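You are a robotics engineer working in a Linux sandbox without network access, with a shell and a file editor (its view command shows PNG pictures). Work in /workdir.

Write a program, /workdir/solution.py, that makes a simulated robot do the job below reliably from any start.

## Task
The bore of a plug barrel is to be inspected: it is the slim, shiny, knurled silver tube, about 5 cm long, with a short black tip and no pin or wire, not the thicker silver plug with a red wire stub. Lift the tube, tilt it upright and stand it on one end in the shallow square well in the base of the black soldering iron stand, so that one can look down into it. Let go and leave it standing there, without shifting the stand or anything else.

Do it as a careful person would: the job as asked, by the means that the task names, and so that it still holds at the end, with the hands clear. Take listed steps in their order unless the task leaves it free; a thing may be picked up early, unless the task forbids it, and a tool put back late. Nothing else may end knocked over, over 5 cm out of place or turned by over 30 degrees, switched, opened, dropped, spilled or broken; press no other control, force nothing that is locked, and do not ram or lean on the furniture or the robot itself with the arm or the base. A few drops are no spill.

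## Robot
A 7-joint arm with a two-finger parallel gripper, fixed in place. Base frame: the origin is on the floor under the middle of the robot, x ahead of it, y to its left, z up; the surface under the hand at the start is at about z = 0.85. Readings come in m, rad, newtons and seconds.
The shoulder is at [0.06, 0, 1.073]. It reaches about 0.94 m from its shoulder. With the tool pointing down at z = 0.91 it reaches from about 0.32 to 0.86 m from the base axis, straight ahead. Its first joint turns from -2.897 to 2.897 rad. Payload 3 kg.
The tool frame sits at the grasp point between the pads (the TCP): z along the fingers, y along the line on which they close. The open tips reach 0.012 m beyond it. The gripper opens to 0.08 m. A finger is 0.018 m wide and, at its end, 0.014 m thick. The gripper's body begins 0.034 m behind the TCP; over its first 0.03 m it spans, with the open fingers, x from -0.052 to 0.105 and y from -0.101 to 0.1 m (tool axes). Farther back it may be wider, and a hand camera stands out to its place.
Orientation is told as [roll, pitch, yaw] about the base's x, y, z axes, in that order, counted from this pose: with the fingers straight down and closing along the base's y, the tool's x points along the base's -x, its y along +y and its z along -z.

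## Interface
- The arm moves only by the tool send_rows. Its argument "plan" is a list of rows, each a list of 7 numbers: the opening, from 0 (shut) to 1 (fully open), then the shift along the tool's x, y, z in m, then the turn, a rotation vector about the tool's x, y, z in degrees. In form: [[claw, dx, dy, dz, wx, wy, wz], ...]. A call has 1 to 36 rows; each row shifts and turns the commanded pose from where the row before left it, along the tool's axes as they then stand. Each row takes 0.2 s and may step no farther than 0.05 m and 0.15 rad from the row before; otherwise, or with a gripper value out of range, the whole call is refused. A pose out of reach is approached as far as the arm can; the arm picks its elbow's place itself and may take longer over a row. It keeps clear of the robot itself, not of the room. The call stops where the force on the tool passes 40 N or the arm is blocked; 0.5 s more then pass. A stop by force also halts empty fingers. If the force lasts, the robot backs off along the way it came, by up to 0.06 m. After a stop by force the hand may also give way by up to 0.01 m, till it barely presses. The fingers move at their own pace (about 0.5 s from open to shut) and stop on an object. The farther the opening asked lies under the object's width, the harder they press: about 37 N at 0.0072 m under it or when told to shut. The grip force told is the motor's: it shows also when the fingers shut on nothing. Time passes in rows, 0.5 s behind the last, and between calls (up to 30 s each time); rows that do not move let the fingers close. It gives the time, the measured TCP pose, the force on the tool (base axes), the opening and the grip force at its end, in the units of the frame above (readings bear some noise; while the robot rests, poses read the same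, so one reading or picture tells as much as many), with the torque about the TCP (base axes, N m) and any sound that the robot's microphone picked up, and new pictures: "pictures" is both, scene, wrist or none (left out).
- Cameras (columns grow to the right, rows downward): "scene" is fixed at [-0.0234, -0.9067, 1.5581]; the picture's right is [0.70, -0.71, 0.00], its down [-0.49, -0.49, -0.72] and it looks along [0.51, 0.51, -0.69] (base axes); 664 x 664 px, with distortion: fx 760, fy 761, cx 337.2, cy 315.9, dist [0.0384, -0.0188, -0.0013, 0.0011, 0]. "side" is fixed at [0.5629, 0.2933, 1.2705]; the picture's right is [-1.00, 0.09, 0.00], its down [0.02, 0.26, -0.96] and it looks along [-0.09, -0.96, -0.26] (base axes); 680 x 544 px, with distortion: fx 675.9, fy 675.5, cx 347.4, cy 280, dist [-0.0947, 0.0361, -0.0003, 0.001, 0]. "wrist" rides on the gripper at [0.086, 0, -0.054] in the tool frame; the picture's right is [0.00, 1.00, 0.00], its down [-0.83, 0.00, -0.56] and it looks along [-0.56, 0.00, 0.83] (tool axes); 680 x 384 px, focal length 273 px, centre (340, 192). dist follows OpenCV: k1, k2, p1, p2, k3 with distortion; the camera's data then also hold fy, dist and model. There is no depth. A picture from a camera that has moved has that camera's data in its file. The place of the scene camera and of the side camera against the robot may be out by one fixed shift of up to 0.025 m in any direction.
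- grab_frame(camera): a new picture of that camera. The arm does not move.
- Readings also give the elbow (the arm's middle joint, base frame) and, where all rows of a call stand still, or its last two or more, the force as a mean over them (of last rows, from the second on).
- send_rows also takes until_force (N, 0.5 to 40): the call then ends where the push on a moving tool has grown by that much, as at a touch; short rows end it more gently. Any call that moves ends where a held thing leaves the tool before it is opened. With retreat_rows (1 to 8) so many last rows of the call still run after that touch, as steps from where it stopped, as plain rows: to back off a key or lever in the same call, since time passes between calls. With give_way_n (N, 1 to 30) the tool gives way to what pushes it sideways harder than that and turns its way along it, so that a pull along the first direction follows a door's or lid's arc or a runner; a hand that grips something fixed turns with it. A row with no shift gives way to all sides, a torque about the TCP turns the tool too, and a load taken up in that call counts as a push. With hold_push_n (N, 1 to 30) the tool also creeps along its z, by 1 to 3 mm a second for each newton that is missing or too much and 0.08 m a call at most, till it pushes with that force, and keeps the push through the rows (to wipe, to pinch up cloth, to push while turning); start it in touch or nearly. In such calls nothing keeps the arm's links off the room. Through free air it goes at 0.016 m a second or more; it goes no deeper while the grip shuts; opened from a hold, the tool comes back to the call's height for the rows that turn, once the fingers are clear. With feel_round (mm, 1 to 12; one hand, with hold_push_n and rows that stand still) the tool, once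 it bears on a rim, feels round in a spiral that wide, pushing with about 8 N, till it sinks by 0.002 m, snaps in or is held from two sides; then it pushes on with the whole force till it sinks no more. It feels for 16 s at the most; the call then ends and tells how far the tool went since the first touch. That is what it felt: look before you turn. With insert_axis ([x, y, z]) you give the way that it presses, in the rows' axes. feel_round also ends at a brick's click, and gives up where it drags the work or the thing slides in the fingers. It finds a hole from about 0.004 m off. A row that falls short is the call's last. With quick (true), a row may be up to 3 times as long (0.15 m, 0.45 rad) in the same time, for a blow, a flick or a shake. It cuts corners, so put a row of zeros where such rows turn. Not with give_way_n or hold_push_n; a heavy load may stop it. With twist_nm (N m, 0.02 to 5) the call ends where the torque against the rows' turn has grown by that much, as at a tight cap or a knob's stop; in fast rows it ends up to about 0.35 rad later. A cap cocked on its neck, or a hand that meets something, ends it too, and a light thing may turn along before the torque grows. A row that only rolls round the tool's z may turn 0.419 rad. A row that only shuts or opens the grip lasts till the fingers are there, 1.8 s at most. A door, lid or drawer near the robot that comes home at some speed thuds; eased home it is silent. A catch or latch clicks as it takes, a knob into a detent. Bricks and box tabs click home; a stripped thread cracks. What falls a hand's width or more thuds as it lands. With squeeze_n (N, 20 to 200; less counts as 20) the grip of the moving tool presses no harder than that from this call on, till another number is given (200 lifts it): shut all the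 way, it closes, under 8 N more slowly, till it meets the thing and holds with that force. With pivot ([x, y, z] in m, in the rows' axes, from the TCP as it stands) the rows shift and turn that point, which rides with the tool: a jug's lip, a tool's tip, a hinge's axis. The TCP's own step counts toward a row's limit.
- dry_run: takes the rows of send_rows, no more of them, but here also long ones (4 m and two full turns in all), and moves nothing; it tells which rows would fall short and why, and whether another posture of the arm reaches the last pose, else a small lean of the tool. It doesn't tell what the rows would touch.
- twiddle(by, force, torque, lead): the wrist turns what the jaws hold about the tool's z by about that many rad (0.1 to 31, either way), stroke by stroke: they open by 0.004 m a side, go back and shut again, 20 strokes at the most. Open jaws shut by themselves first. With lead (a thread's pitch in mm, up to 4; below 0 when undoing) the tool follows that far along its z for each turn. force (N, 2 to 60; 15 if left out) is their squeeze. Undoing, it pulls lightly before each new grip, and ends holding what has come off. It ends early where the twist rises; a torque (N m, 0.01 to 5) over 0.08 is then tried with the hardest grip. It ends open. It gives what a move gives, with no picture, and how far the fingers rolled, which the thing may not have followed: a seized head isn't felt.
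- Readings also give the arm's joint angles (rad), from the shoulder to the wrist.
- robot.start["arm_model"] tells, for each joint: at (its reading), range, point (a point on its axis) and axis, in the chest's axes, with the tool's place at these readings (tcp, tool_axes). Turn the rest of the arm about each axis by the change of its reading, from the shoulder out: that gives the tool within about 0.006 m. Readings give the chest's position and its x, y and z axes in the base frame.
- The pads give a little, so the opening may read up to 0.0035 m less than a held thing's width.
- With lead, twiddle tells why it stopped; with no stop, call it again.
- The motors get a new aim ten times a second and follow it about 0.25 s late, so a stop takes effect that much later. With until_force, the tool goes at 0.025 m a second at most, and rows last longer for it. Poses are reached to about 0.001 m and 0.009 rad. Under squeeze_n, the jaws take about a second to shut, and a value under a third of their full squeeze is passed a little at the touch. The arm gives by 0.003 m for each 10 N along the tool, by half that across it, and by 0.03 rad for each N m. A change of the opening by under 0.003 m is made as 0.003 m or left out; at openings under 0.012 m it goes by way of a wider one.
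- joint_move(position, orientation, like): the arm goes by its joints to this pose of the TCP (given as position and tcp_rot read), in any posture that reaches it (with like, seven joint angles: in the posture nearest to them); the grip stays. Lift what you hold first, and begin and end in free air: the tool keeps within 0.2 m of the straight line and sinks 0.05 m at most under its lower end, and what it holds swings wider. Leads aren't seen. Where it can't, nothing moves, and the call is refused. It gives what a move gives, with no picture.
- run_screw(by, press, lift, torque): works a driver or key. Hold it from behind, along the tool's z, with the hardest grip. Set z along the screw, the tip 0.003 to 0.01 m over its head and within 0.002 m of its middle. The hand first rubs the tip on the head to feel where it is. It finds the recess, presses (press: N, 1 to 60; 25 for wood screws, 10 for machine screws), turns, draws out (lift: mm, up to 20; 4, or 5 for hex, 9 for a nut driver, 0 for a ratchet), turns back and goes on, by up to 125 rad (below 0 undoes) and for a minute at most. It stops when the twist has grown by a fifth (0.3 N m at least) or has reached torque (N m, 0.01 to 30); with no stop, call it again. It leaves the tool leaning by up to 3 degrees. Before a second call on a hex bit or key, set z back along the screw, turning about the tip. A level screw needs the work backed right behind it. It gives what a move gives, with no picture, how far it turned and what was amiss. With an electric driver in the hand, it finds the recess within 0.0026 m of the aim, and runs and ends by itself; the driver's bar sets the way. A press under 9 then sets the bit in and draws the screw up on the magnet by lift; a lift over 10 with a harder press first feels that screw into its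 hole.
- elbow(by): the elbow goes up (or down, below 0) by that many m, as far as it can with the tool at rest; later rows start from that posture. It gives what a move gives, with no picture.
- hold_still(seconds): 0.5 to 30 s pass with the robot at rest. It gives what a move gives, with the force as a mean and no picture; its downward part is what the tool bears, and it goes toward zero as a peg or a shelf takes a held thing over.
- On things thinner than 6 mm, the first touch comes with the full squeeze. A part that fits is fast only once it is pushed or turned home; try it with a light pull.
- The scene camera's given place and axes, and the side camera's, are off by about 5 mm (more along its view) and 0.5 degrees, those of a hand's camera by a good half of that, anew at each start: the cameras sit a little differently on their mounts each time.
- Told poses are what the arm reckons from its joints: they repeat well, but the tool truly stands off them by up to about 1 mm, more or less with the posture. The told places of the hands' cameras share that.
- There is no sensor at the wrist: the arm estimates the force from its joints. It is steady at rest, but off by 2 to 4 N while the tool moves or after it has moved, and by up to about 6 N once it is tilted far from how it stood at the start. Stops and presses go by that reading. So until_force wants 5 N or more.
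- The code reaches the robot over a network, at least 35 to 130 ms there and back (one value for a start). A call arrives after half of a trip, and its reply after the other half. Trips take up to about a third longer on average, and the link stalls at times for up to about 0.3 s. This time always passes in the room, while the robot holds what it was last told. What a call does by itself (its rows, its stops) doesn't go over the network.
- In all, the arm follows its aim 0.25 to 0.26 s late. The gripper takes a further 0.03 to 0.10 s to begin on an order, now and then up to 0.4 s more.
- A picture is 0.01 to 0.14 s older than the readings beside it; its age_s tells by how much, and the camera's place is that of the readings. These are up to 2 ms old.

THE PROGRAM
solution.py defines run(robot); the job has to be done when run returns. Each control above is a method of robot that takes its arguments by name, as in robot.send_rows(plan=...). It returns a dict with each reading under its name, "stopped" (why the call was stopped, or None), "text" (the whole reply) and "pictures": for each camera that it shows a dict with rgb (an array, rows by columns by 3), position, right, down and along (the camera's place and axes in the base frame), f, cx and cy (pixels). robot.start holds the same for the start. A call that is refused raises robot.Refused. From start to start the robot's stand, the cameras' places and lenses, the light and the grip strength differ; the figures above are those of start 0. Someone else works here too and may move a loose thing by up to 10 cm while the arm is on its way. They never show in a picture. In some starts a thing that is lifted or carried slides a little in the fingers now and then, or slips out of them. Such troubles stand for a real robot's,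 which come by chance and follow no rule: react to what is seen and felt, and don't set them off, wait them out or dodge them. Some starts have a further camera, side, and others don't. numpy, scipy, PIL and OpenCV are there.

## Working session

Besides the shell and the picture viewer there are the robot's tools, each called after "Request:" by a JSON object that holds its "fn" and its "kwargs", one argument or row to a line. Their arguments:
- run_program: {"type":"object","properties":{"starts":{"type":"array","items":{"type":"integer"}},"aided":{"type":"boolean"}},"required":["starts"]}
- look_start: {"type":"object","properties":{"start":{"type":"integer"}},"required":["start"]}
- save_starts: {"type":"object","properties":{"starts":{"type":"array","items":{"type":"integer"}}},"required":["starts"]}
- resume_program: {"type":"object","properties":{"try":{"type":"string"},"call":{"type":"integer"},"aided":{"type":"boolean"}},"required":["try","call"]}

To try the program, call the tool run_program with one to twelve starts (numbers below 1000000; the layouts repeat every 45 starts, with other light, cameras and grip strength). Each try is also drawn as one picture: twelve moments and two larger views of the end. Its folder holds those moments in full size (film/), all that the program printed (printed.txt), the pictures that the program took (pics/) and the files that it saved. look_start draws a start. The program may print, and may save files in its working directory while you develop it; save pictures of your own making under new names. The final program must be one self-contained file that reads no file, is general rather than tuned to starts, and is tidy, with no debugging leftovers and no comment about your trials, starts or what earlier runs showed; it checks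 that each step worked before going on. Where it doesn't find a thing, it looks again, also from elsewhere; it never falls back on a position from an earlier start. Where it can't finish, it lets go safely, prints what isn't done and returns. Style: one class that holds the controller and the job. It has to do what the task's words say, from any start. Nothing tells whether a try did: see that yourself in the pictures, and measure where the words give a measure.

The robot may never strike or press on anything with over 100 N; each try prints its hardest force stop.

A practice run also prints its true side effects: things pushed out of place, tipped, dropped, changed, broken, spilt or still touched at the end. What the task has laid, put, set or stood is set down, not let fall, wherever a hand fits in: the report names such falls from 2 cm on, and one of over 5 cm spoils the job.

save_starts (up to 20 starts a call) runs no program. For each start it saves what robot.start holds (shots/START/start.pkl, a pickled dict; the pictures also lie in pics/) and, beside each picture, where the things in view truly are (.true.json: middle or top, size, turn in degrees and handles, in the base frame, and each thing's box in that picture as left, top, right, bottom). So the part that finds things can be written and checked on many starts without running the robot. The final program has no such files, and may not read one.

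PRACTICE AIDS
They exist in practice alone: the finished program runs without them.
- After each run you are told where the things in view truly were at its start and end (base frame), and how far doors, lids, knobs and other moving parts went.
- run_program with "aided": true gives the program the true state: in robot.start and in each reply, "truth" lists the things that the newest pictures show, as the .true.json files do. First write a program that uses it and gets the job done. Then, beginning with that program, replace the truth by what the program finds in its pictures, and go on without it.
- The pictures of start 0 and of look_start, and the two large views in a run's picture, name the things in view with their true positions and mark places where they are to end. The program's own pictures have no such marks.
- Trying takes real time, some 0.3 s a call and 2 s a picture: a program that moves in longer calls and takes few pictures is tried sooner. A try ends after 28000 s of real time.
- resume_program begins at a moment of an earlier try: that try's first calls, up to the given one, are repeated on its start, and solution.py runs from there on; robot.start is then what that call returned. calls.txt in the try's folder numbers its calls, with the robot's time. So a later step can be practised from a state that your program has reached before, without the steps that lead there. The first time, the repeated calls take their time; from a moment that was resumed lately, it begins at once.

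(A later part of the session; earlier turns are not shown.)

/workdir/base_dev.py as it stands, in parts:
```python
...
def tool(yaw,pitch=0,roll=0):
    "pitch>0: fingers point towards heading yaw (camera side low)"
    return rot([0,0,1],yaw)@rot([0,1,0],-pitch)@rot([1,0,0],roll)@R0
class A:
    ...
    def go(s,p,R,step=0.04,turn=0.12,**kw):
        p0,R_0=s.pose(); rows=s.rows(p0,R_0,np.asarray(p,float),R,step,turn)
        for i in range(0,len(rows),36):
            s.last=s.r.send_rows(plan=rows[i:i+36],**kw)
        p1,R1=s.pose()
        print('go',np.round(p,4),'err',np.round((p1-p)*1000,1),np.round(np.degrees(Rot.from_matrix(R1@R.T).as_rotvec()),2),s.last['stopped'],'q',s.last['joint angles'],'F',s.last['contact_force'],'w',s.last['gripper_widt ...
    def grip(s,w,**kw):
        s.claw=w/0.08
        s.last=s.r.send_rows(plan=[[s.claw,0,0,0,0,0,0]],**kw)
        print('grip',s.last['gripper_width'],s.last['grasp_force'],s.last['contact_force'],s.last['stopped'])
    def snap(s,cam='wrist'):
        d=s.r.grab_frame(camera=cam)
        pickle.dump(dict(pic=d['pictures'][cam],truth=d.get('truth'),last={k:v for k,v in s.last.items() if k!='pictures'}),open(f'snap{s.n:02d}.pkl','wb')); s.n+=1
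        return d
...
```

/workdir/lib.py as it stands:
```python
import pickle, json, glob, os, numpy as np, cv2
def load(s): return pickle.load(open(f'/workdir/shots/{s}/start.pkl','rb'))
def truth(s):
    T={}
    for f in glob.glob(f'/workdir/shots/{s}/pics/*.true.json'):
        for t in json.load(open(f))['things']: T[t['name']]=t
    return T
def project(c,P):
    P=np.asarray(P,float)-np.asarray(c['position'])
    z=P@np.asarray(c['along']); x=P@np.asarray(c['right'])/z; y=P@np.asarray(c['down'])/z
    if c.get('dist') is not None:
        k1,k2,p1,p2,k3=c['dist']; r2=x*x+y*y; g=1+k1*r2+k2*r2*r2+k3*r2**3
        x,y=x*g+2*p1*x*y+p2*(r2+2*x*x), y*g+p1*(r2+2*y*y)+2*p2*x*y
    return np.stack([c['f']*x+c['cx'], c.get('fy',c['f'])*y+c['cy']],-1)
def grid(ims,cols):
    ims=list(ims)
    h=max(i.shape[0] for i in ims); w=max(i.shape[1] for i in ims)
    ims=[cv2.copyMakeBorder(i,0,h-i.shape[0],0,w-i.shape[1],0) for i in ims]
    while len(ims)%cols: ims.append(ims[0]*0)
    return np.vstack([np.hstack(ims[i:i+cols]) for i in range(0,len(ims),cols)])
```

View /workdir/runs/004_start0/film.png

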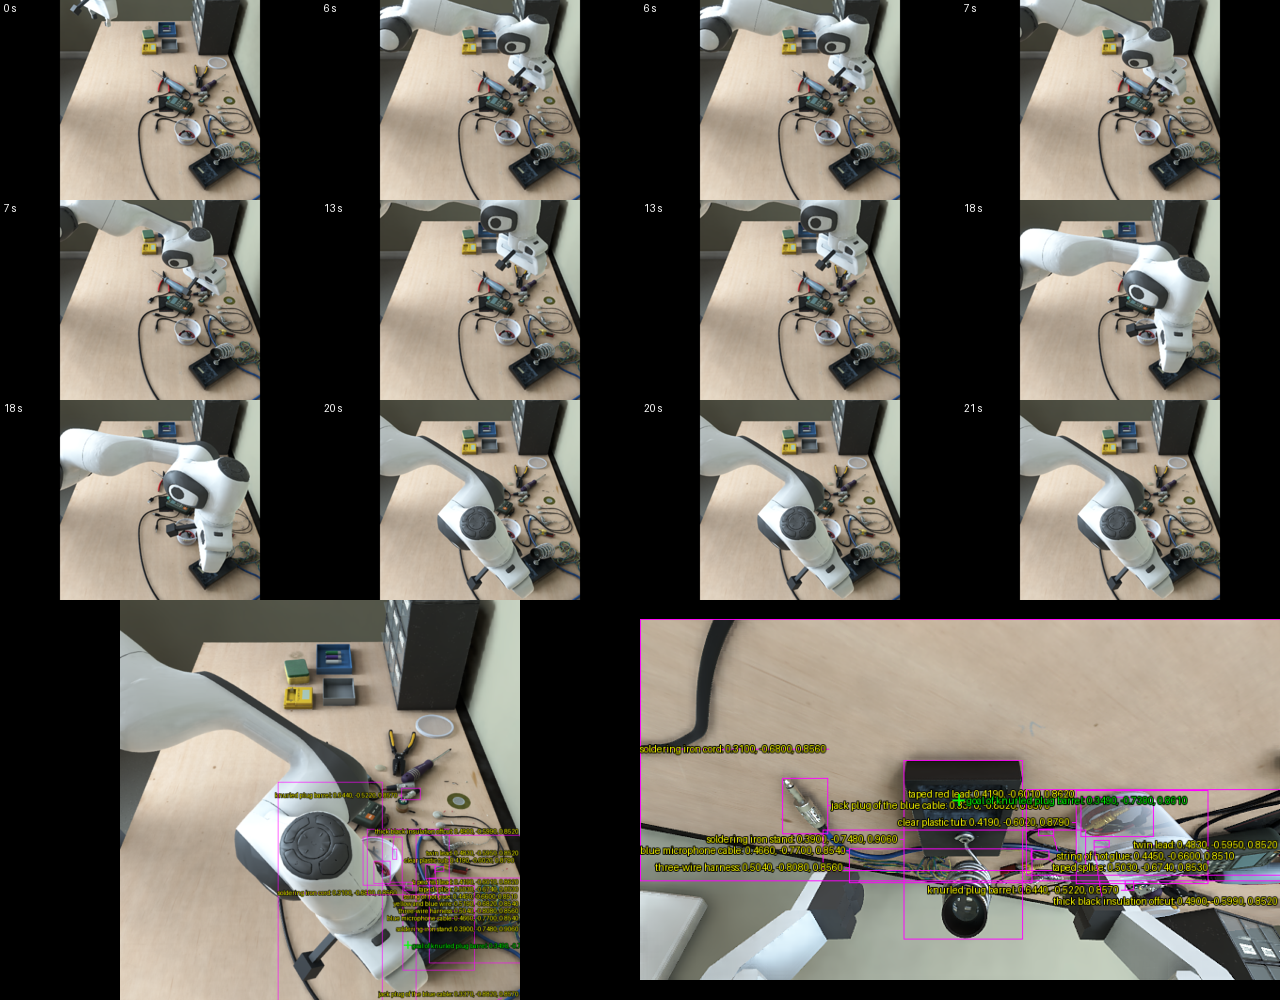

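```bash
cd /workdir; python3 - <<'E'
from lib import *
P='runs/004_start0/'
S=[pickle.load(open(P+f'snap{i:02d}.pkl','rb')) for i in range(14)]
cv2.imwrite('v/m1.png',grid([cv2.resize(S[i]['pic']['rgb'][:,:,::-1],None,fx=1.45,fy=1.45,interpolation=cv2.INTER_CUBIC) for i in (0,1,2,3,6,7)],2))
cv2.imwrite('v/m2.png',grid([cv2.resize(S[i]['pic']['rgb'][:,:,::-1],None,fx=1.45,fy=1.45,interpolation=cv2.INTER_CUBIC) for i in (8,9,10,11)],2))
T={}
for s in S:
    for t in s['truth'] or []: T[t['name']]=t
for t in T.values(): print(t)
E
```

```text
{'name': 'knurled plug barrel', 'centre': [0.644, -0.522, 0.857], 'size': [0.014, 0.014, 0.048], 'yaw': 86.0, 'tilt': 90, 'foot_top_z': [0.85, 0.864]}
{'name': 'iron stand sponge well', 'top': [0.349, -0.738, 0.861], 'size': [0.05, 0.062], 'yaw': 167.0}
{'name': 'recorder erase key', 'centre': [0.536, -0.469, 0.88], 'handles': [[0.536, -0.469, 0.88]], 'moves': 'slides', 'axis': [0.03, 0.01, -1.0], 'now': -0.0, 'shut_open': [0.0, 0.001]}
{'name': 'recorder play key', 'centre': [0.542, -0.507, 0.88], 'handles': [[0.542, -0.507, 0.88]], 'moves': 'slides', 'axis': [0.03, 0.01, -1.0], 'now': -0.0, 'shut_open': [0.0, 0.001]}
{'name': 'recorder mark key', 'centre': [0.524, -0.472, 0.879], 'handles': [[0.524, -0.472, 0.88]], 'moves': 'slides', 'axis': [0.03, 0.01, -1.0], 'now': -0.0, 'shut_open': [0.0, 0.001]}
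{'name': 'recorder stop key', 'centre': [0.527, -0.51, 0.879], 'handles': [[0.527, -0.51, 0.88]], 'moves': 'slides', 'axis': [0.03, 0.01, -1.0], 'now': -0.0, 'shut_open': [0.0, 0.001]}
{'name': 'recorder gain plus key', 'centre': [0.516, -0.49, 0.879], 'handles': [[0.516, -0.49, 0.88]], 'moves': 'slides', 'axis': [0.03, 0.01, -1.0], 'now': -0.0, 'shut_open': [0.0, 0.001]}
{'name': 'recorder file key', 'centre': [0.512, -0.475, 0.879], 'handles': [[0.512, -0.475, 0.88]], 'moves': 'slides', 'axis': [0.03, 0.01, -1.0], 'now': -0.0, 'shut_open': [0.0, 0.001]}
{'name': 'xlr plug', 'centre': [0.64, -0.486, 0.858], 'size': [0.076, 0.019, 0.019], 'yaw': 135.0, 'tilt': 6, 'foot_top_z': [0.844, 0.872]}
{'name': 'recorder gain minus key', 'centre': [0.505, -0.493, 0.879], 'handles': [[0.505, -0.493, 0.879]], 'moves': 'slides', 'axis': [0.03, 0.01, -1.0], 'now': -0.0, 'shut_open': [0.0, 0.001]}
{'name': 'microphone capsule', 'centre': [0.6, -0.532, 0.863], 'size': [0.026, 0.026, 0.027], 'yaw': -135.0, 'tilt': 0, 'foot_top_z': [0.85, 0.877]}
{'name': 'recorder record key', 'centre': [0.512, -0.514, 0.879], 'handles': [[0.512, -0.514, 0.879]], 'moves': 'slides', 'axis': [0.03, 0.01, -1.0], 'now': -0.0, 'shut_open': [0.0, 0.001]}
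{'name': 'recorder power key', 'centre': [0.501, -0.477, 0.879], 'handles': [[0.501, -0.477, 0.879]], 'moves': 'slides', 'axis': [0.03, 0.01, -1.0], 'now': -0.0, 'shut_open': [0.0, 0.001]}
{'name': 'ferrite bead', 'centre': [0.572, -0.428, 0.858], 'size': [0.036, 0.015, 0.015], 'yaw': -94.0, 'tilt': 0, 'foot_top_z': [0.85, 0.865]}
{'name': 'bare jack plug', 'centre': [0.555, -0.448, 0.855], 'size': [0.012, 0.012, 0.079], 'yaw': -90.0, 'tilt': 94, 'foot_top_z': [0.846, 0.864]}
{'name': 'pocket audio recorder', 'centre': [0.519, -0.476, 0.866], 'size': [0.06, 0.104, 0.024], 'yaw': 13.0, 'tilt': 2, 'foot_top_z': [0.853, 0.879]}
{'name': 'thick black insulation offcut', 'centre': [0.49, -0.599, 0.852], 'size': [0.025, 0.005, 0.004], 'yaw': -135.0, 'tilt': 0, 'foot_top_z': [0.85, 0.854]}
{'name': 'round contact microphone', 'centre': [0.638, -0.598, 0.854], 'size': [0.021, 0.02, 0.007], 'yaw': -69.0, 'tilt': 0, 'foot_top_z': [0.85, 0.857]}
{'name': 'cross-head screwdriver', 'centre': [0.754, -0.491, 0.861], 'size': [0.183, 0.027, 0.025], 'yaw': -2.0, 'tilt': 2, 'foot_top_z': [0.845, 0.876]}
{'name': 'oval contact microphone', 'centre': [0.616, -0.62, 0.854], 'size': [0.02, 0.012, 0.009], 'yaw': -49.0, 'tilt': 0, 'foot_top_z': [0.85, 0.859]}
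{'name': 'red insulation offcut', 'centre': [0.614, -0.602, 0.851], 'size': [0.004, 0.004, 0.002], 'yaw': -135.0, 'tilt': 0, 'foot_top_z': [0.85, 0.852]}
{'name': 'black phono plug', 'centre': [0.527, -0.534, 0.856], 'size': [0.056, 0.021, 0.012], 'yaw': -3.0, 'tilt': 0, 'foot_top_z': [0.85, 0.862]}
{'name': 'rubber band', 'centre': [0.521, -0.532, 0.851], 'corners': [[0.564, -0.525, 0.851], [0.562, -0.516, 0.851], [0.485, -0.531, 0.851], [0.483, -0.549, 0.851]], 'top_z': 0.851}
{'name': 'soldering iron cord', 'centre': [0.31, -0.68, 0.856], 'corners': [[0.286, -1.091, 0.925], [0.607, -0.446, 0.868], [0.37, -0.407, 0.852], [0.244, -1.05, 0.852]], 'top_z': 0.936}
{'name': 'soldering iron stand', 'centre': [0.39, -0.748, 0.906], 'size': [0.153, 0.087, 0.112], 'yaw': 167.0, 'tilt': 0, 'foot_top_z': [0.85, 0.962]}
{'name': 'clear plastic tub', 'centre': [0.419, -0.602, 0.879], 'size': [0.093, 0.093, 0.059], 'yaw': -135.0, 'tilt': 0, 'foot_top_z': [0.85, 0.909]}
{'name': 'jack plug of the blue cable', 'centre': [0.337, -0.882, 0.857], 'size': [0.014, 0.013, 0.082], 'yaw': -157.0, 'tilt': 90, 'foot_top_z': [0.85, 0.864]}
{'name': 'taped red lead', 'centre': [0.419, -0.601, 0.862], 'size': [0.063, 0.067, 0.018], 'yaw': -135.0, 'tilt': 0, 'foot_top_z': [0.852, 0.871]}
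{'name': 'string of hot glue', 'centre': [0.445, -0.66, 0.851], 'size': [0.014, 0.009, 0.002], 'yaw': -135.0, 'tilt': 0, 'foot_top_z': [0.85, 0.852]}
{'name': 'blue microphone cable', 'centre': [0.466, -0.77, 0.854], 'corners': [[0.438, -0.904, 0.853], [0.564, -0.611, 0.854], [0.548, -0.616, 0.853], [0.376, -0.894, 0.857]], 'top_z': 0.857}
{'name': 'new brass piezo disc', 'centre': [0.089, -0.626, 0.85], 'size': [0.035, 0.035, 0.001], 'yaw': -135.0, 'tilt': 0, 'foot_top_z': [0.85, 0.851]}
{'name': 'amplifier gain knob', 'centre': [0.113, -0.922, 0.903], 'handles': [[0.113, -0.922, 0.905]], 'moves': 'turns', 'axis': [0.0, 0.0, -1.0], 'pivot': [0.113, -0.922, 0.896], 'now': 0.0, 'shut_open': [0.0, 270.0]}
{'name': 'taped splice', 'centre': [0.503, -0.674, 0.853], 'size': [0.031, 0.014, 0.007], 'yaw': -135.0, 'tilt': 0, 'foot_top_z': [0.85, 0.857]}
{'name': 'three-wire harness', 'centre': [0.504, -0.808, 0.856], 'corners': [[0.503, -0.904, 0.852], [0.491, -0.682, 0.853], [0.483, -0.689, 0.853], [0.46, -0.919, 0.852]], 'top_z': 0.867}
{'name': 'twin lead', 'centre': [0.483, -0.595, 0.852], 'corners': [[0.568, -0.671, 0.852], [0.415, -0.465, 0.852], [0.388, -0.474, 0.855], [0.447, -0.684, 0.852]], 'top_z': 0.859}
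{'name': 'brass tip cleaner', 'centre': [0.011, -0.732, 0.859], 'size': [0.056, 0.044, 0.014], 'yaw': -135.0, 'tilt': 0, 'foot_top_z': [0.852, 0.866]}
{'name': 'yellow and blue wire', 'centre': [0.519, -0.682, 0.854], 'corners': [[0.528, -0.688, 0.855], [0.528, -0.688, 0.855], [0.509, -0.678, 0.853], [0.509, -0.678, 0.853]], 'top_z': 0.855}
{'name': 'green wire', 'centre': [0.522, -0.68, 0.854], 'corners': [[0.533, -0.686, 0.855], [0.533, -0.686, 0.855], [0.51, -0.676, 0.853], [0.51, -0.676, 0.853]], 'top_z': 0.855}
{'name': 'microswitch lever', 'centre': [0.538, -0.715, 0.857], 'handles': [[0.534, -0.709, 0.857]], 'moves': 'turns', 'axis': [0.0, 0.0, -1.0], 'pivot': [0.544, -0.726, 0.857], 'now': -0.0, 'shut_open': [0.0, 4.0]}
```

View /workdir/v/m1.png

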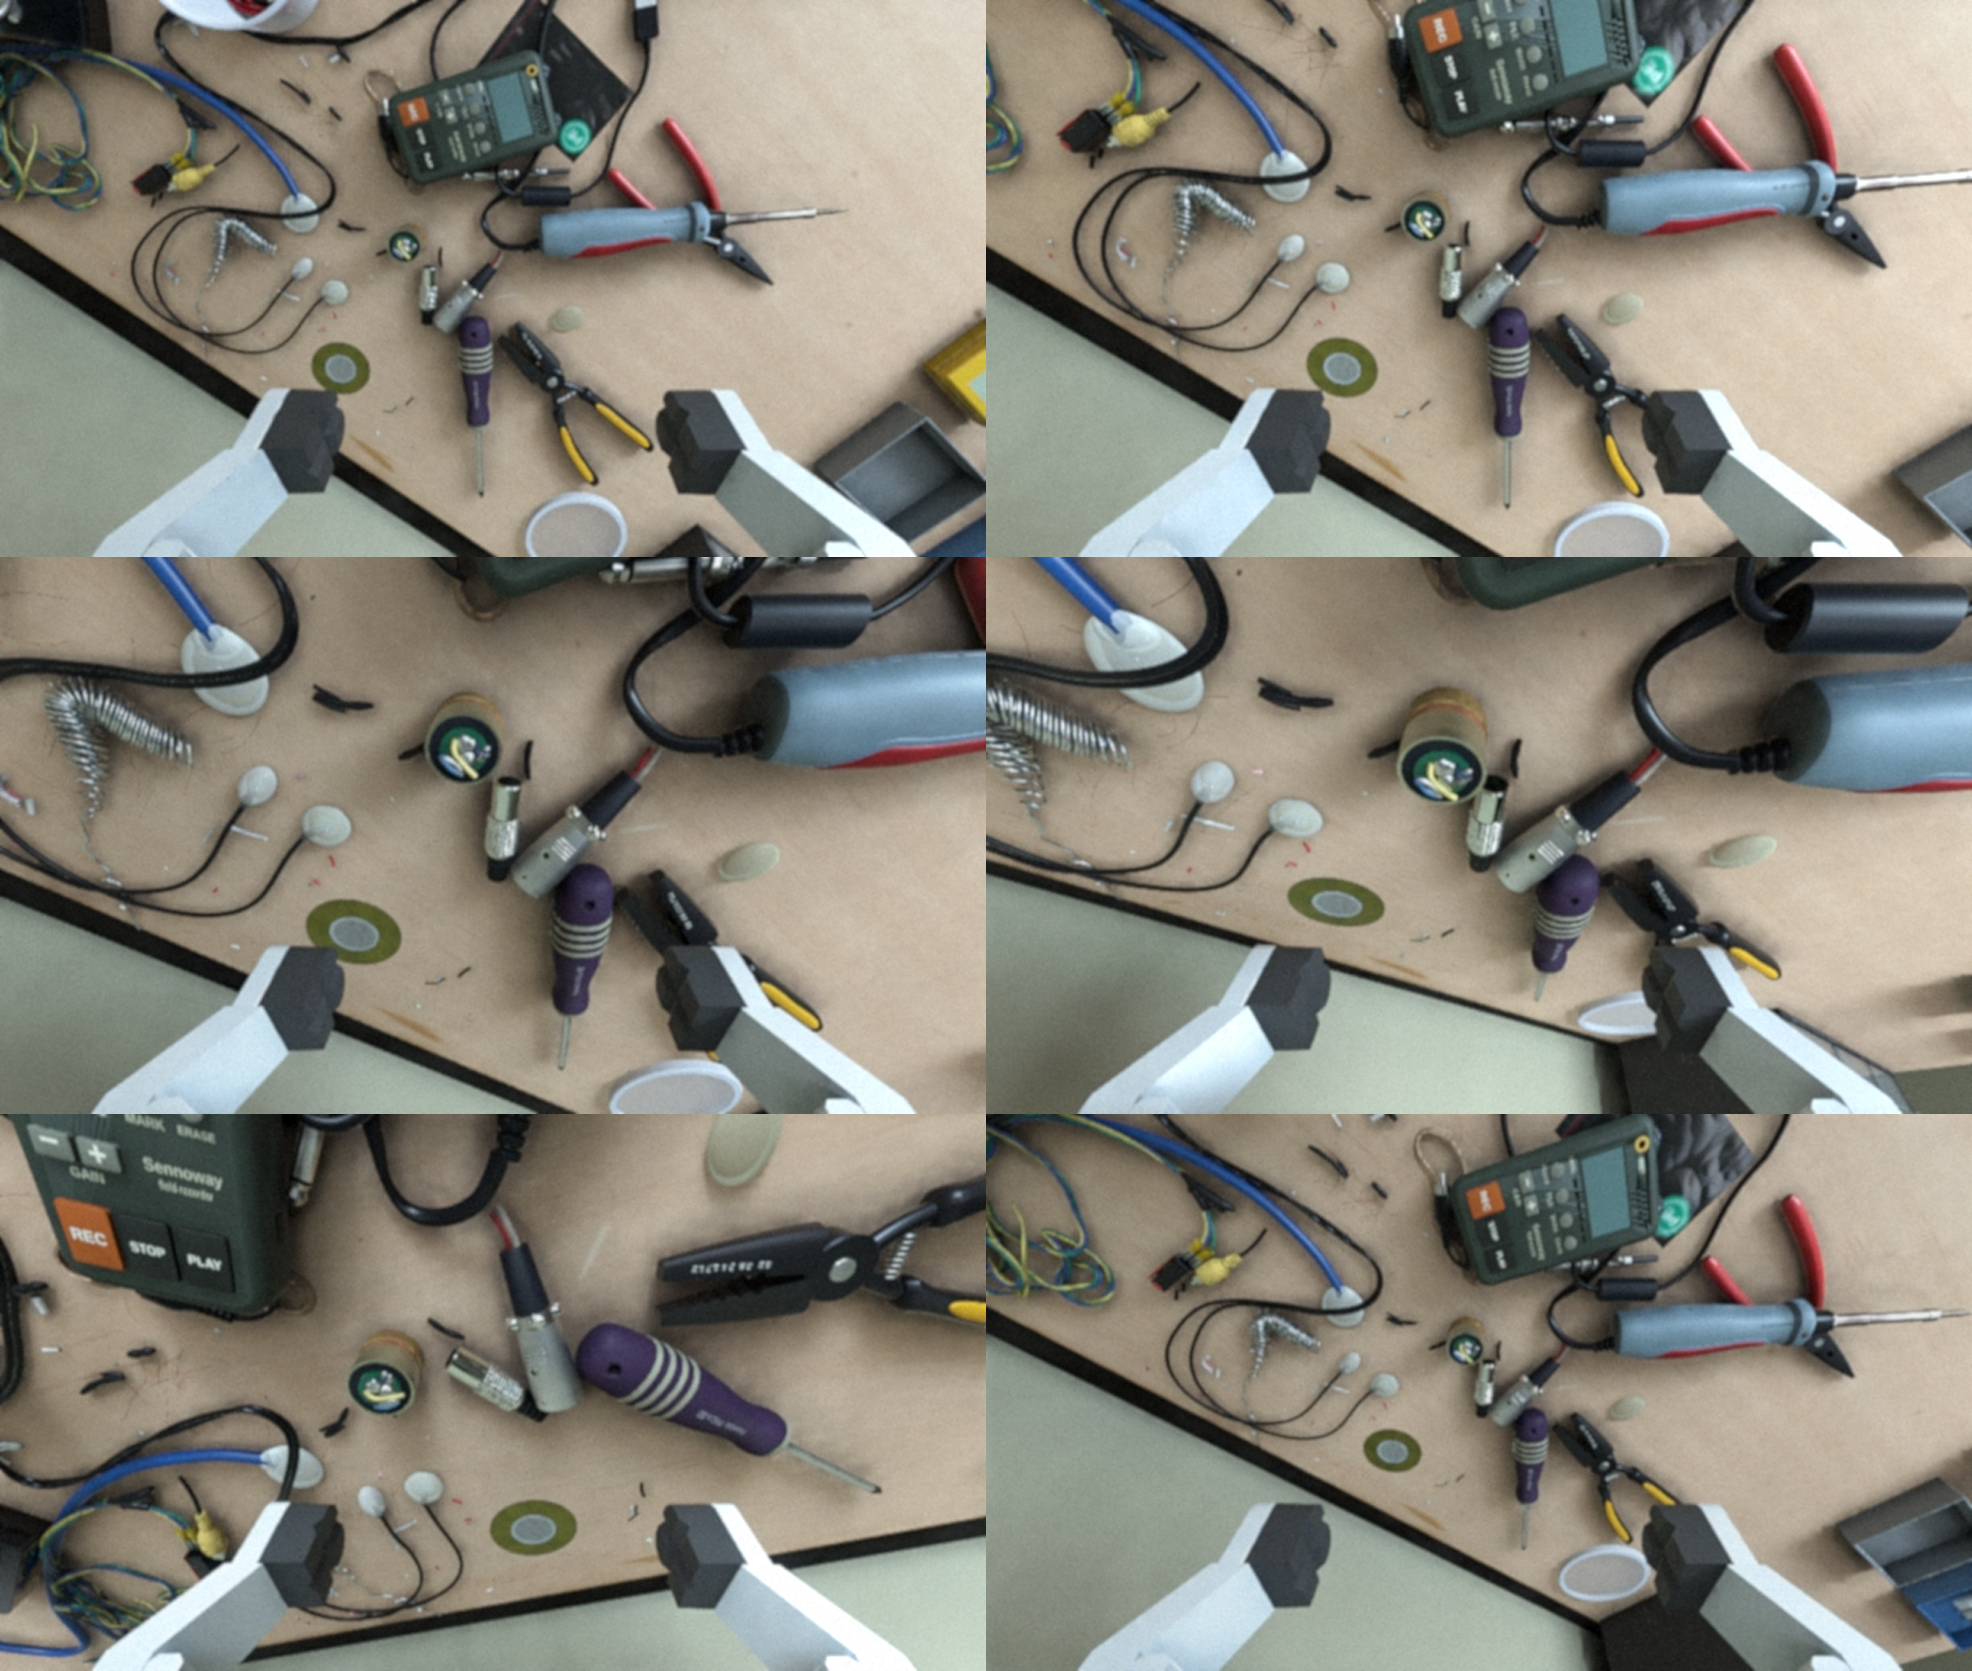

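View /workdir/v/m2.png

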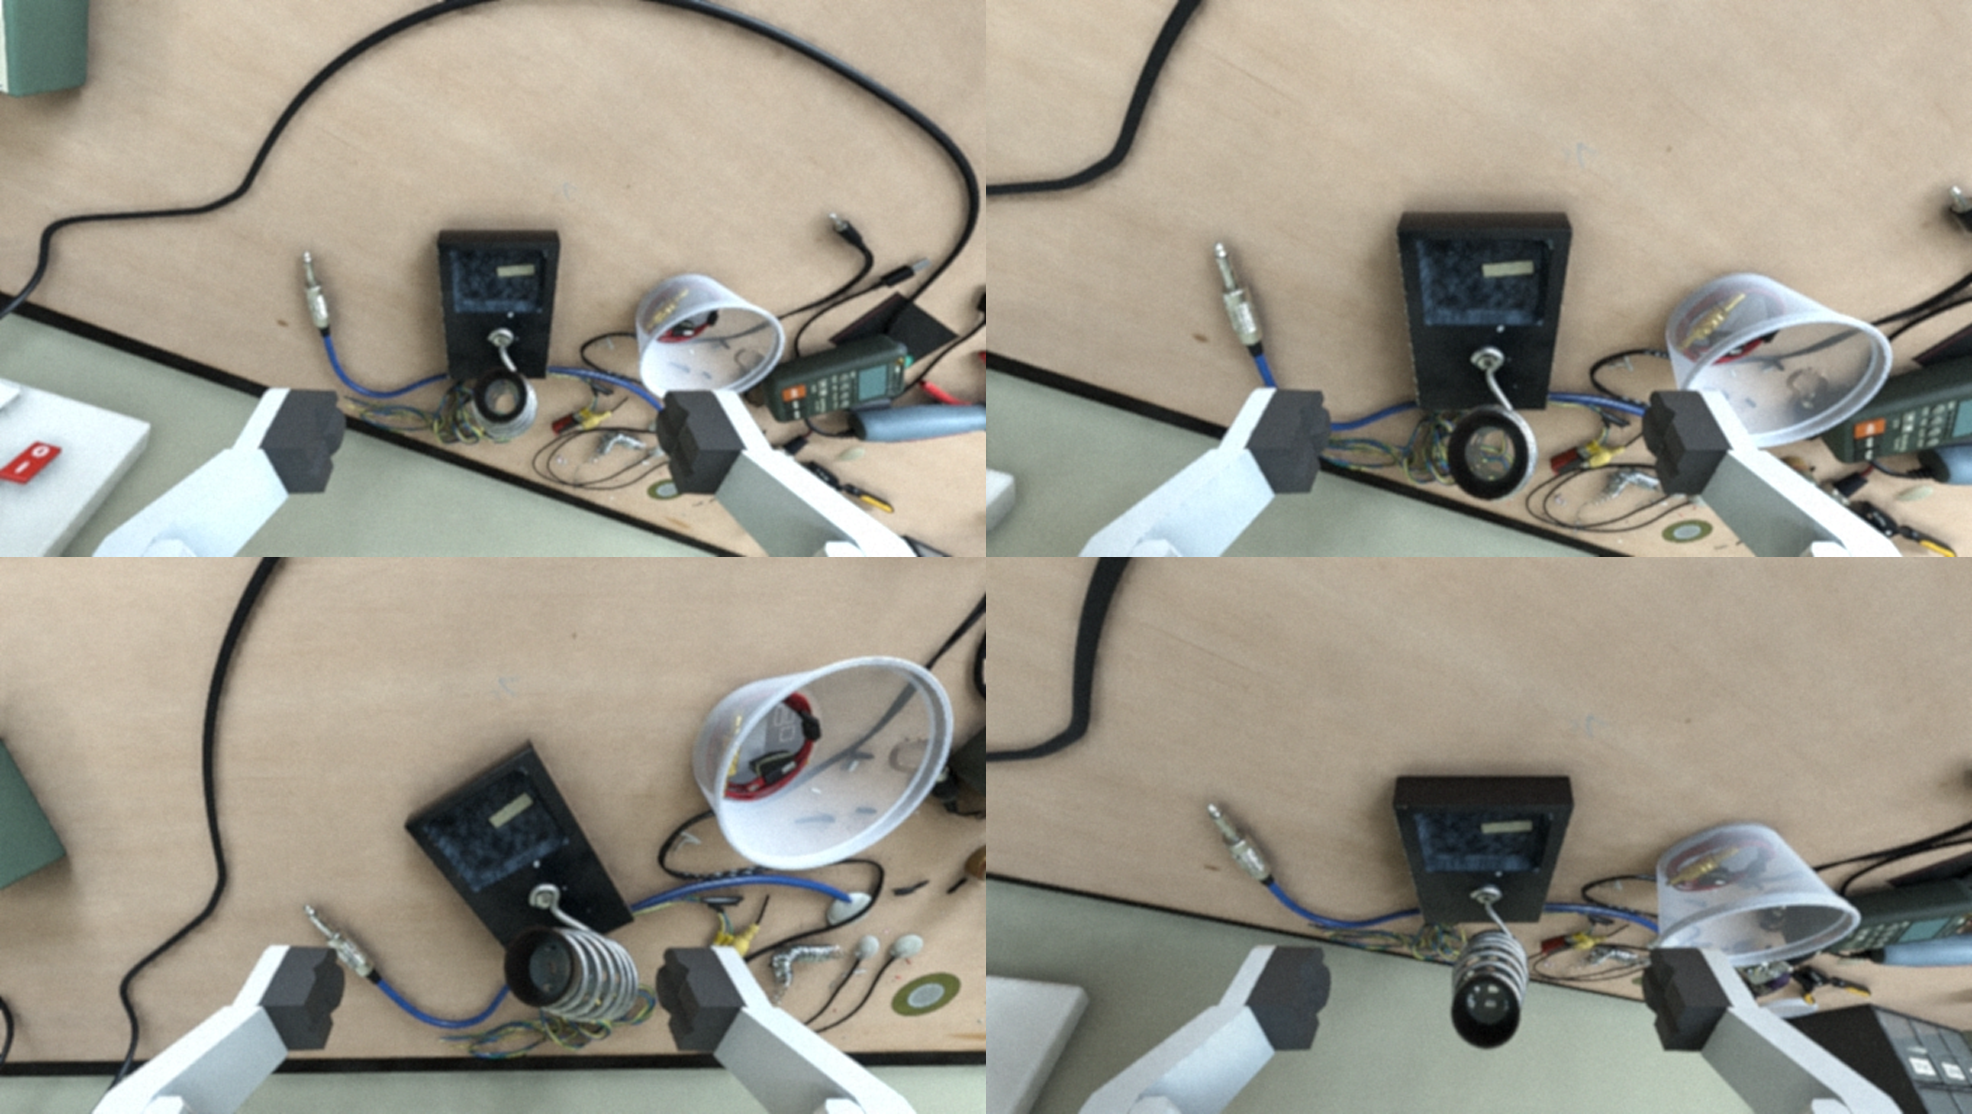

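```bash
cd /workdir; cat >> lib.py <<'E'
def ortho(c,centre,yaw,half,res,z=None):
    n=int(round(half/res)); a=np.arange(-n,n+1)*res
    U,V=np.meshgrid(a,-a); t=np.radians(yaw)
    P=np.stack([centre[0]+U*np.cos(t)-V*np.sin(t),centre[1]+U*np.sin(t)+V*np.cos(t),np.full_like(U,centre[2] if z is None else z)],-1)
    uv=project(c,P).astype(np.float32)
    return cv2.remap(np.ascontiguousarray(c['rgb'][:,:,::-1]),uv[...,0],uv[...,1],cv2.INTER_CUBIC)
def ticks(im,res,step=0.01):
    n=im.shape[0]//2
    for i in range(-30,31):
        for j in range(-30,31):
            cv2.circle(im,(int(n+i*step/res),int(n+j*step/res)),3 if i==j==0 else 1,(0,0,255) if (i and j) else (0,255,255),-1)
    return im
E
python3 - <<'E'
from lib import *
P='runs/004_start0/'
S=[pickle.load(open(P+f'snap{i:02d}.pkl','rb')) for i in range(14)]
cv2.imwrite('v/m1.png',grid([ticks(ortho(S[i]['pic'],[0.644,-0.522,0.857],-4,0.065,0.0002),0.0002) for i in (0,1,2,3,6,7)],3))
cv2.imwrite('v/m2.png',grid([ticks(ortho(S[i]['pic'],[0.349,-0.738,0.861],-13,0.1,0.0003,z),0.0003) for z in (0.861,0.872) for i in (8,9,10)],3))
E
```

```text
(no output)
```

View /workdir/v/m1.png

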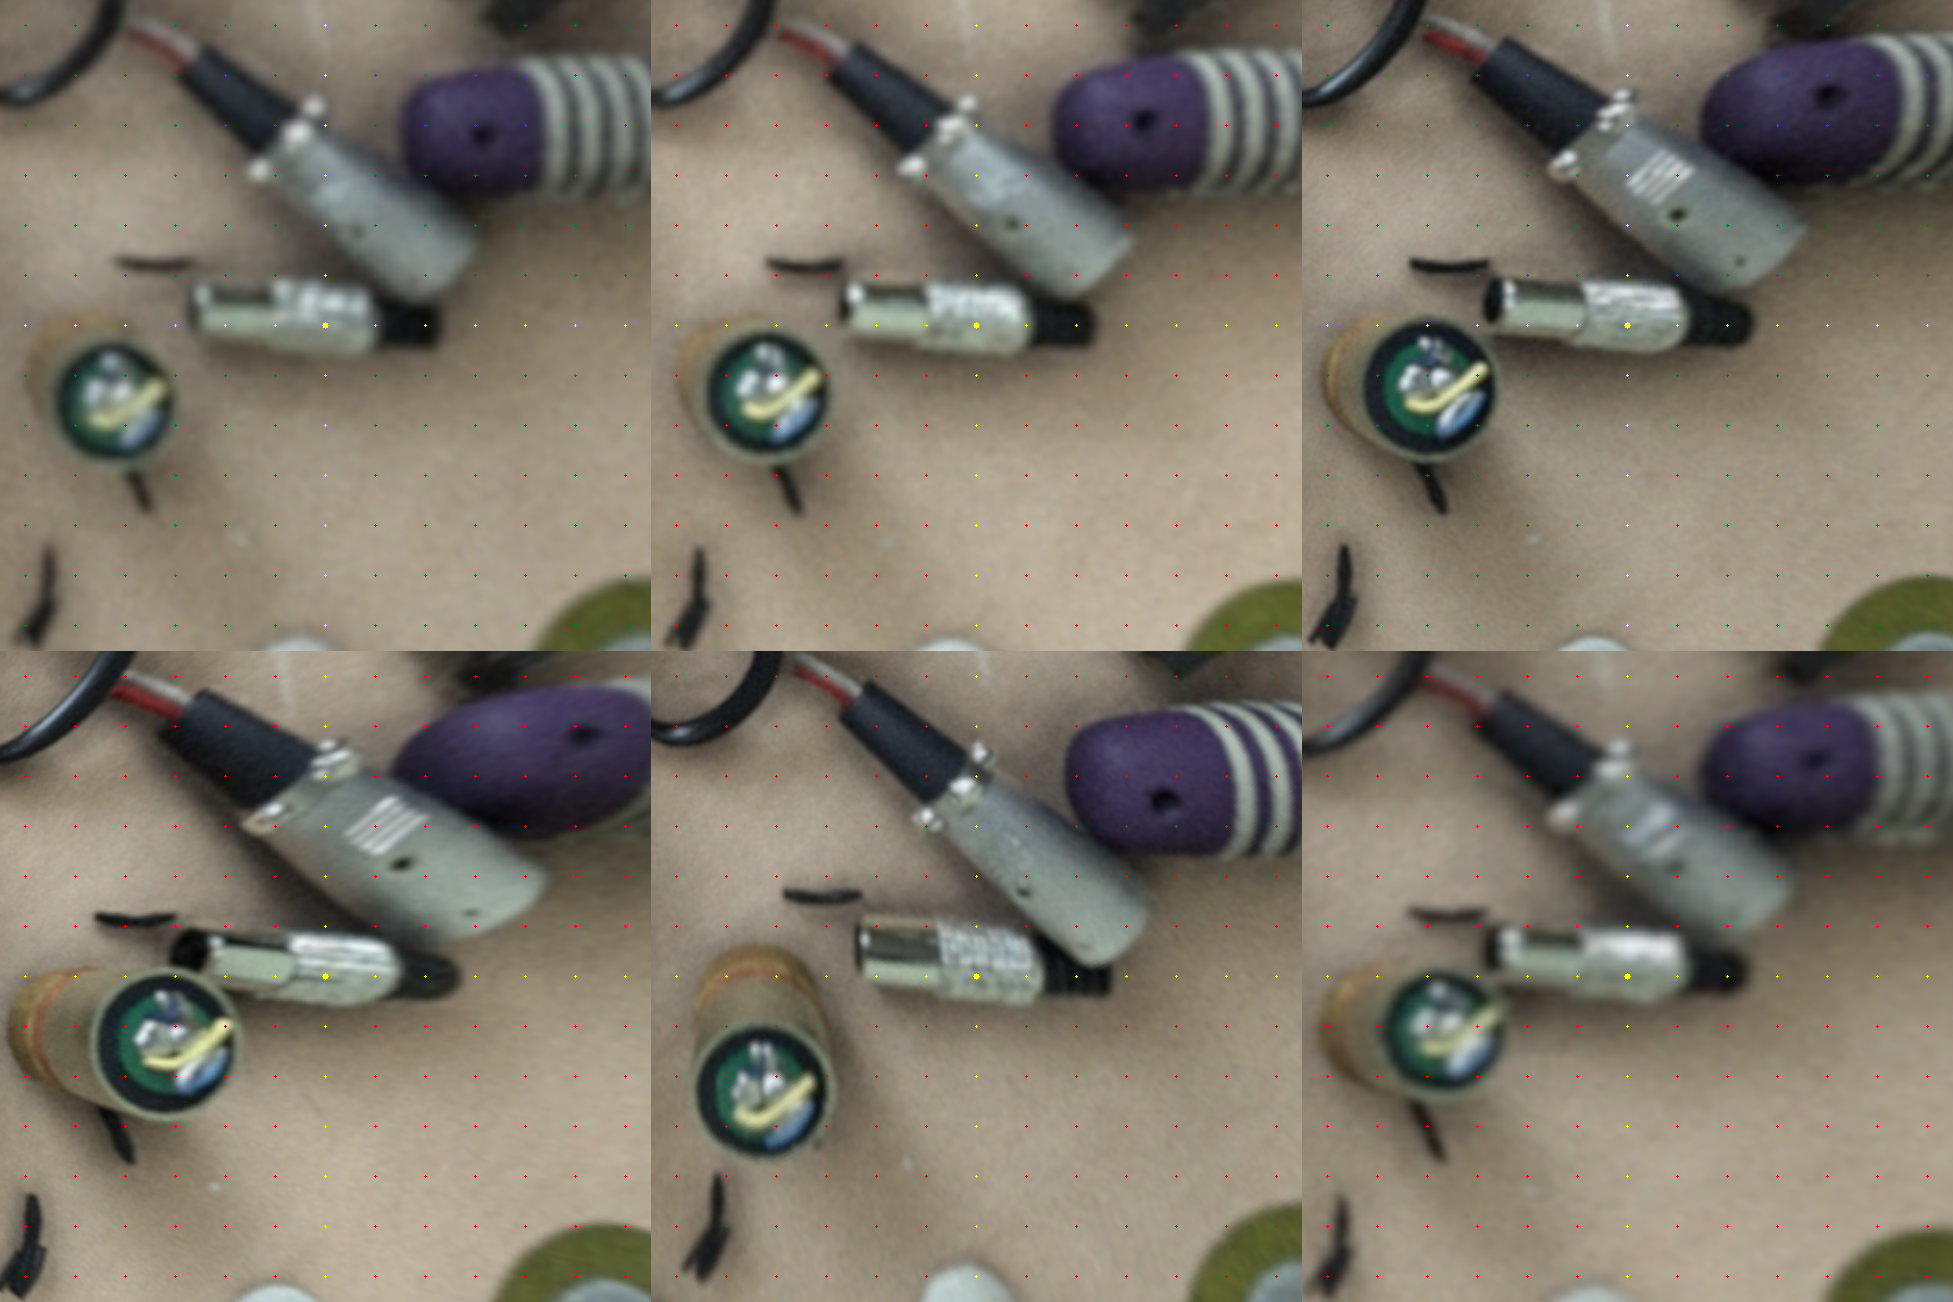

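View /workdir/v/m2.png

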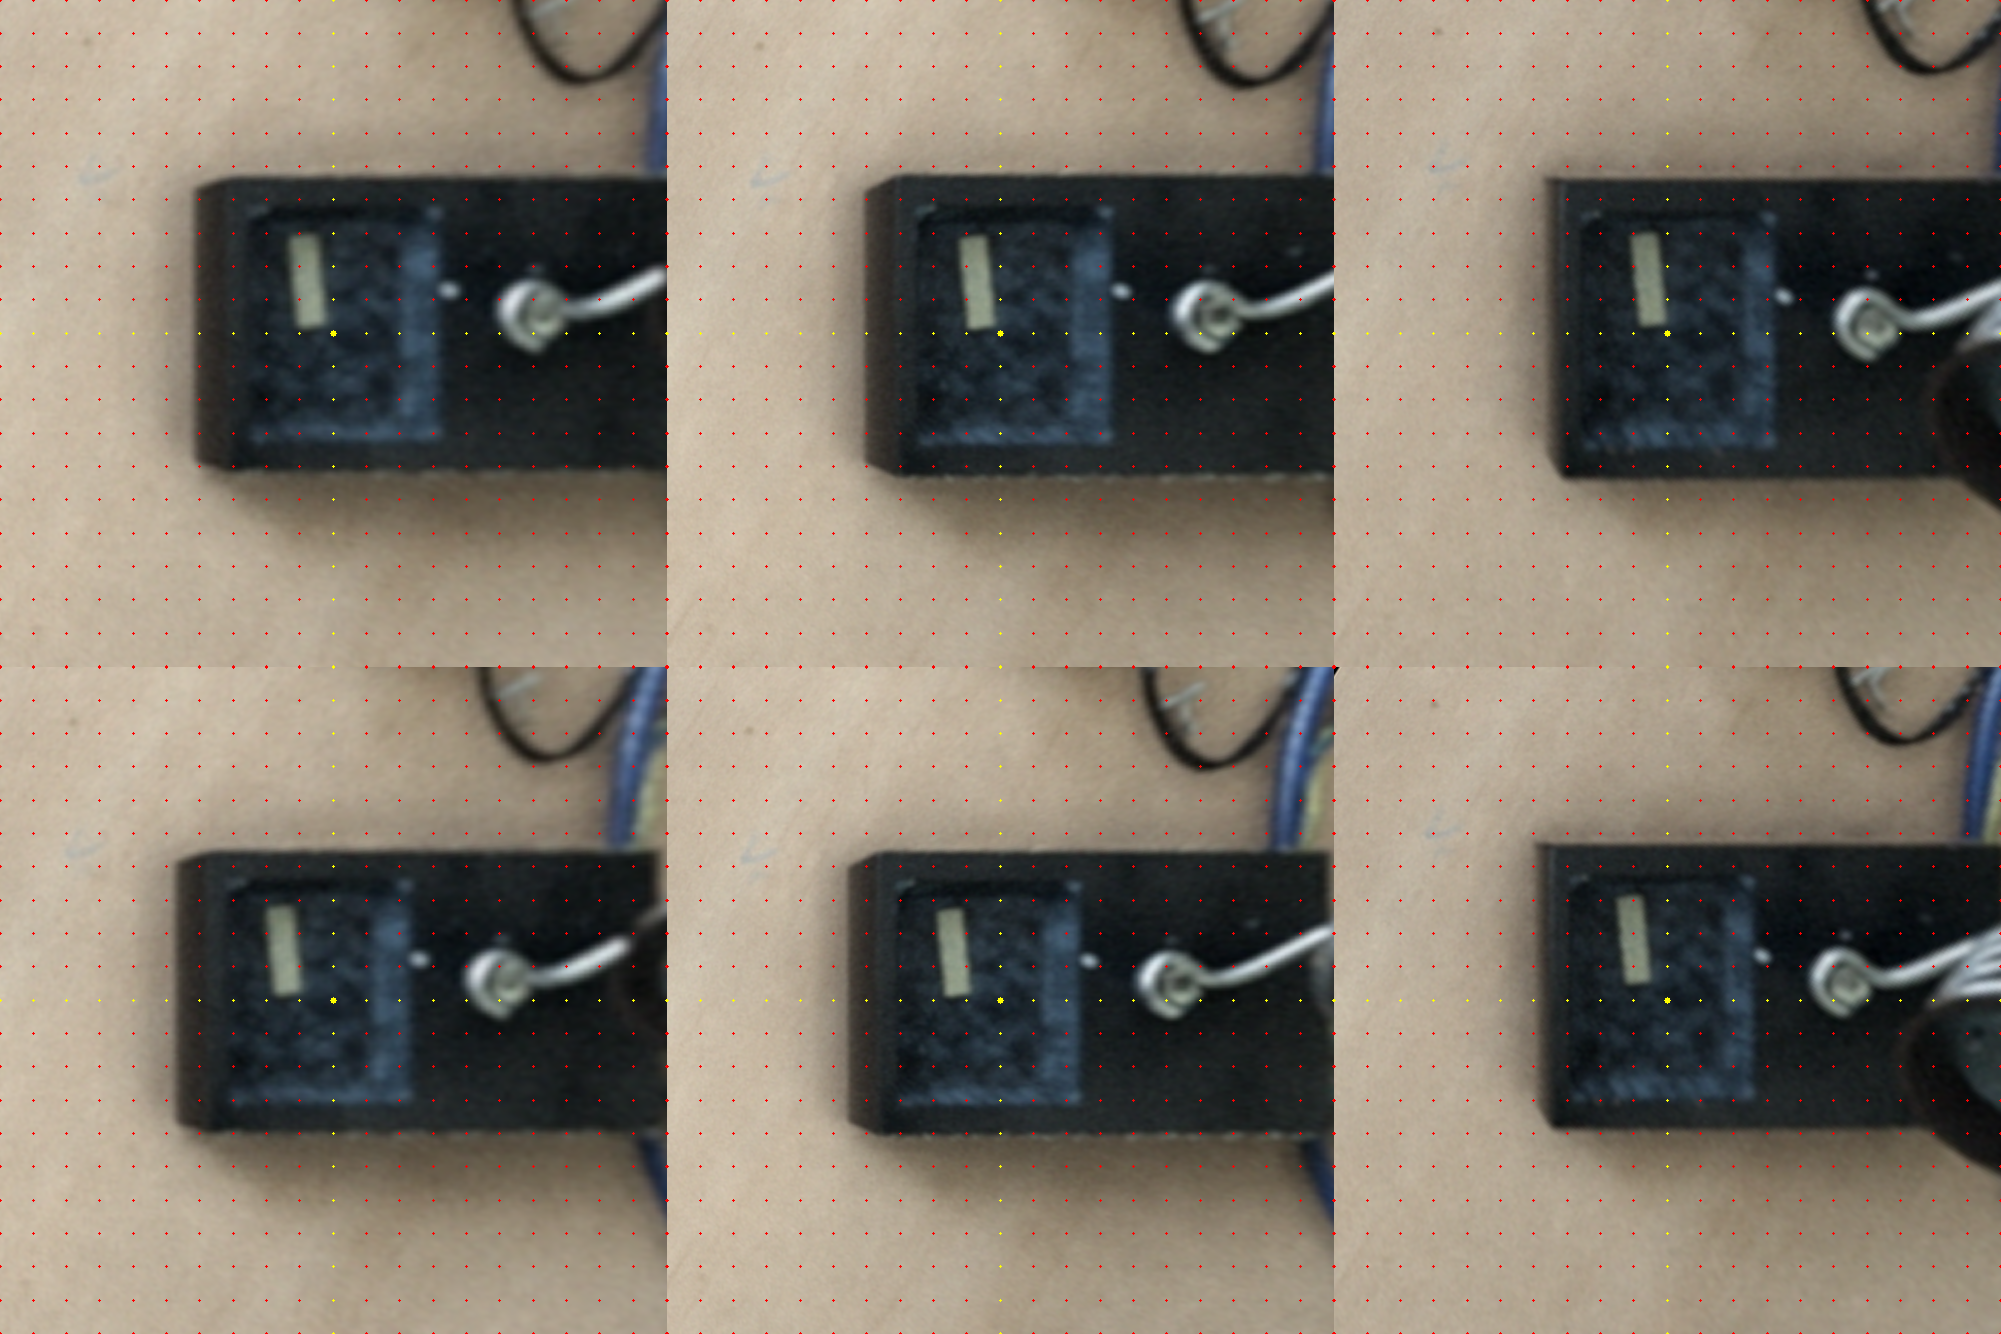

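```bash
cd /workdir; cat base_dev.py > solution.py; cat >> solution.py <<'E'
def run(robot):
    a=A(robot)
    a.grip(0.02)
    a.go([0.56,-0.02,1.15],tool(-5)); a.snap('side'); a.snap('wrist')
    a.go([0.54,0.03,1.17],tool(85)); a.snap('side')
    a.go([0.54,0.03,1.17],tool(40,-30)); a.snap('side')
    a.go([0.4,-0.25,1.05],tool(-30))
    P=np.array([0.30,-0.36])
    def probe(yaw,pitch,z0):
        R=tool(yaw,pitch)
        a.go([*P,z0+0.03],R); a.go([*P,z0],R)
        a.go([*P,0.845],R,step=0.004,until_force=5)
        print('PROBE',pitch,a.last['position'],a.last['tcp_rot'],a.last['contact_force'],a.last['moment'],a.last['stopped'])
        a.snap('scene')
        a.go([*P,z0+0.04],R)
    P=np.array([0.25,-0.46])
    for pitch,z0 in ((0,0.88),(12,0.885),(22,0.895),(30,0.905),(38,0.915),(46,0.93),(55,0.94)):
        probe(-62,pitch,z0)
    a.go([*P,1.0],tool(-62,0)); a.go([*P,1.0],tool(28,0)); a.go([*P,1.0],tool(118,0))
    for pitch,z0 in ((-20,0.89),(-35,0.9),(-45,0.91),(-55,0.92)):
        probe(118,pitch,z0)
E
```

```text
(no output)
```

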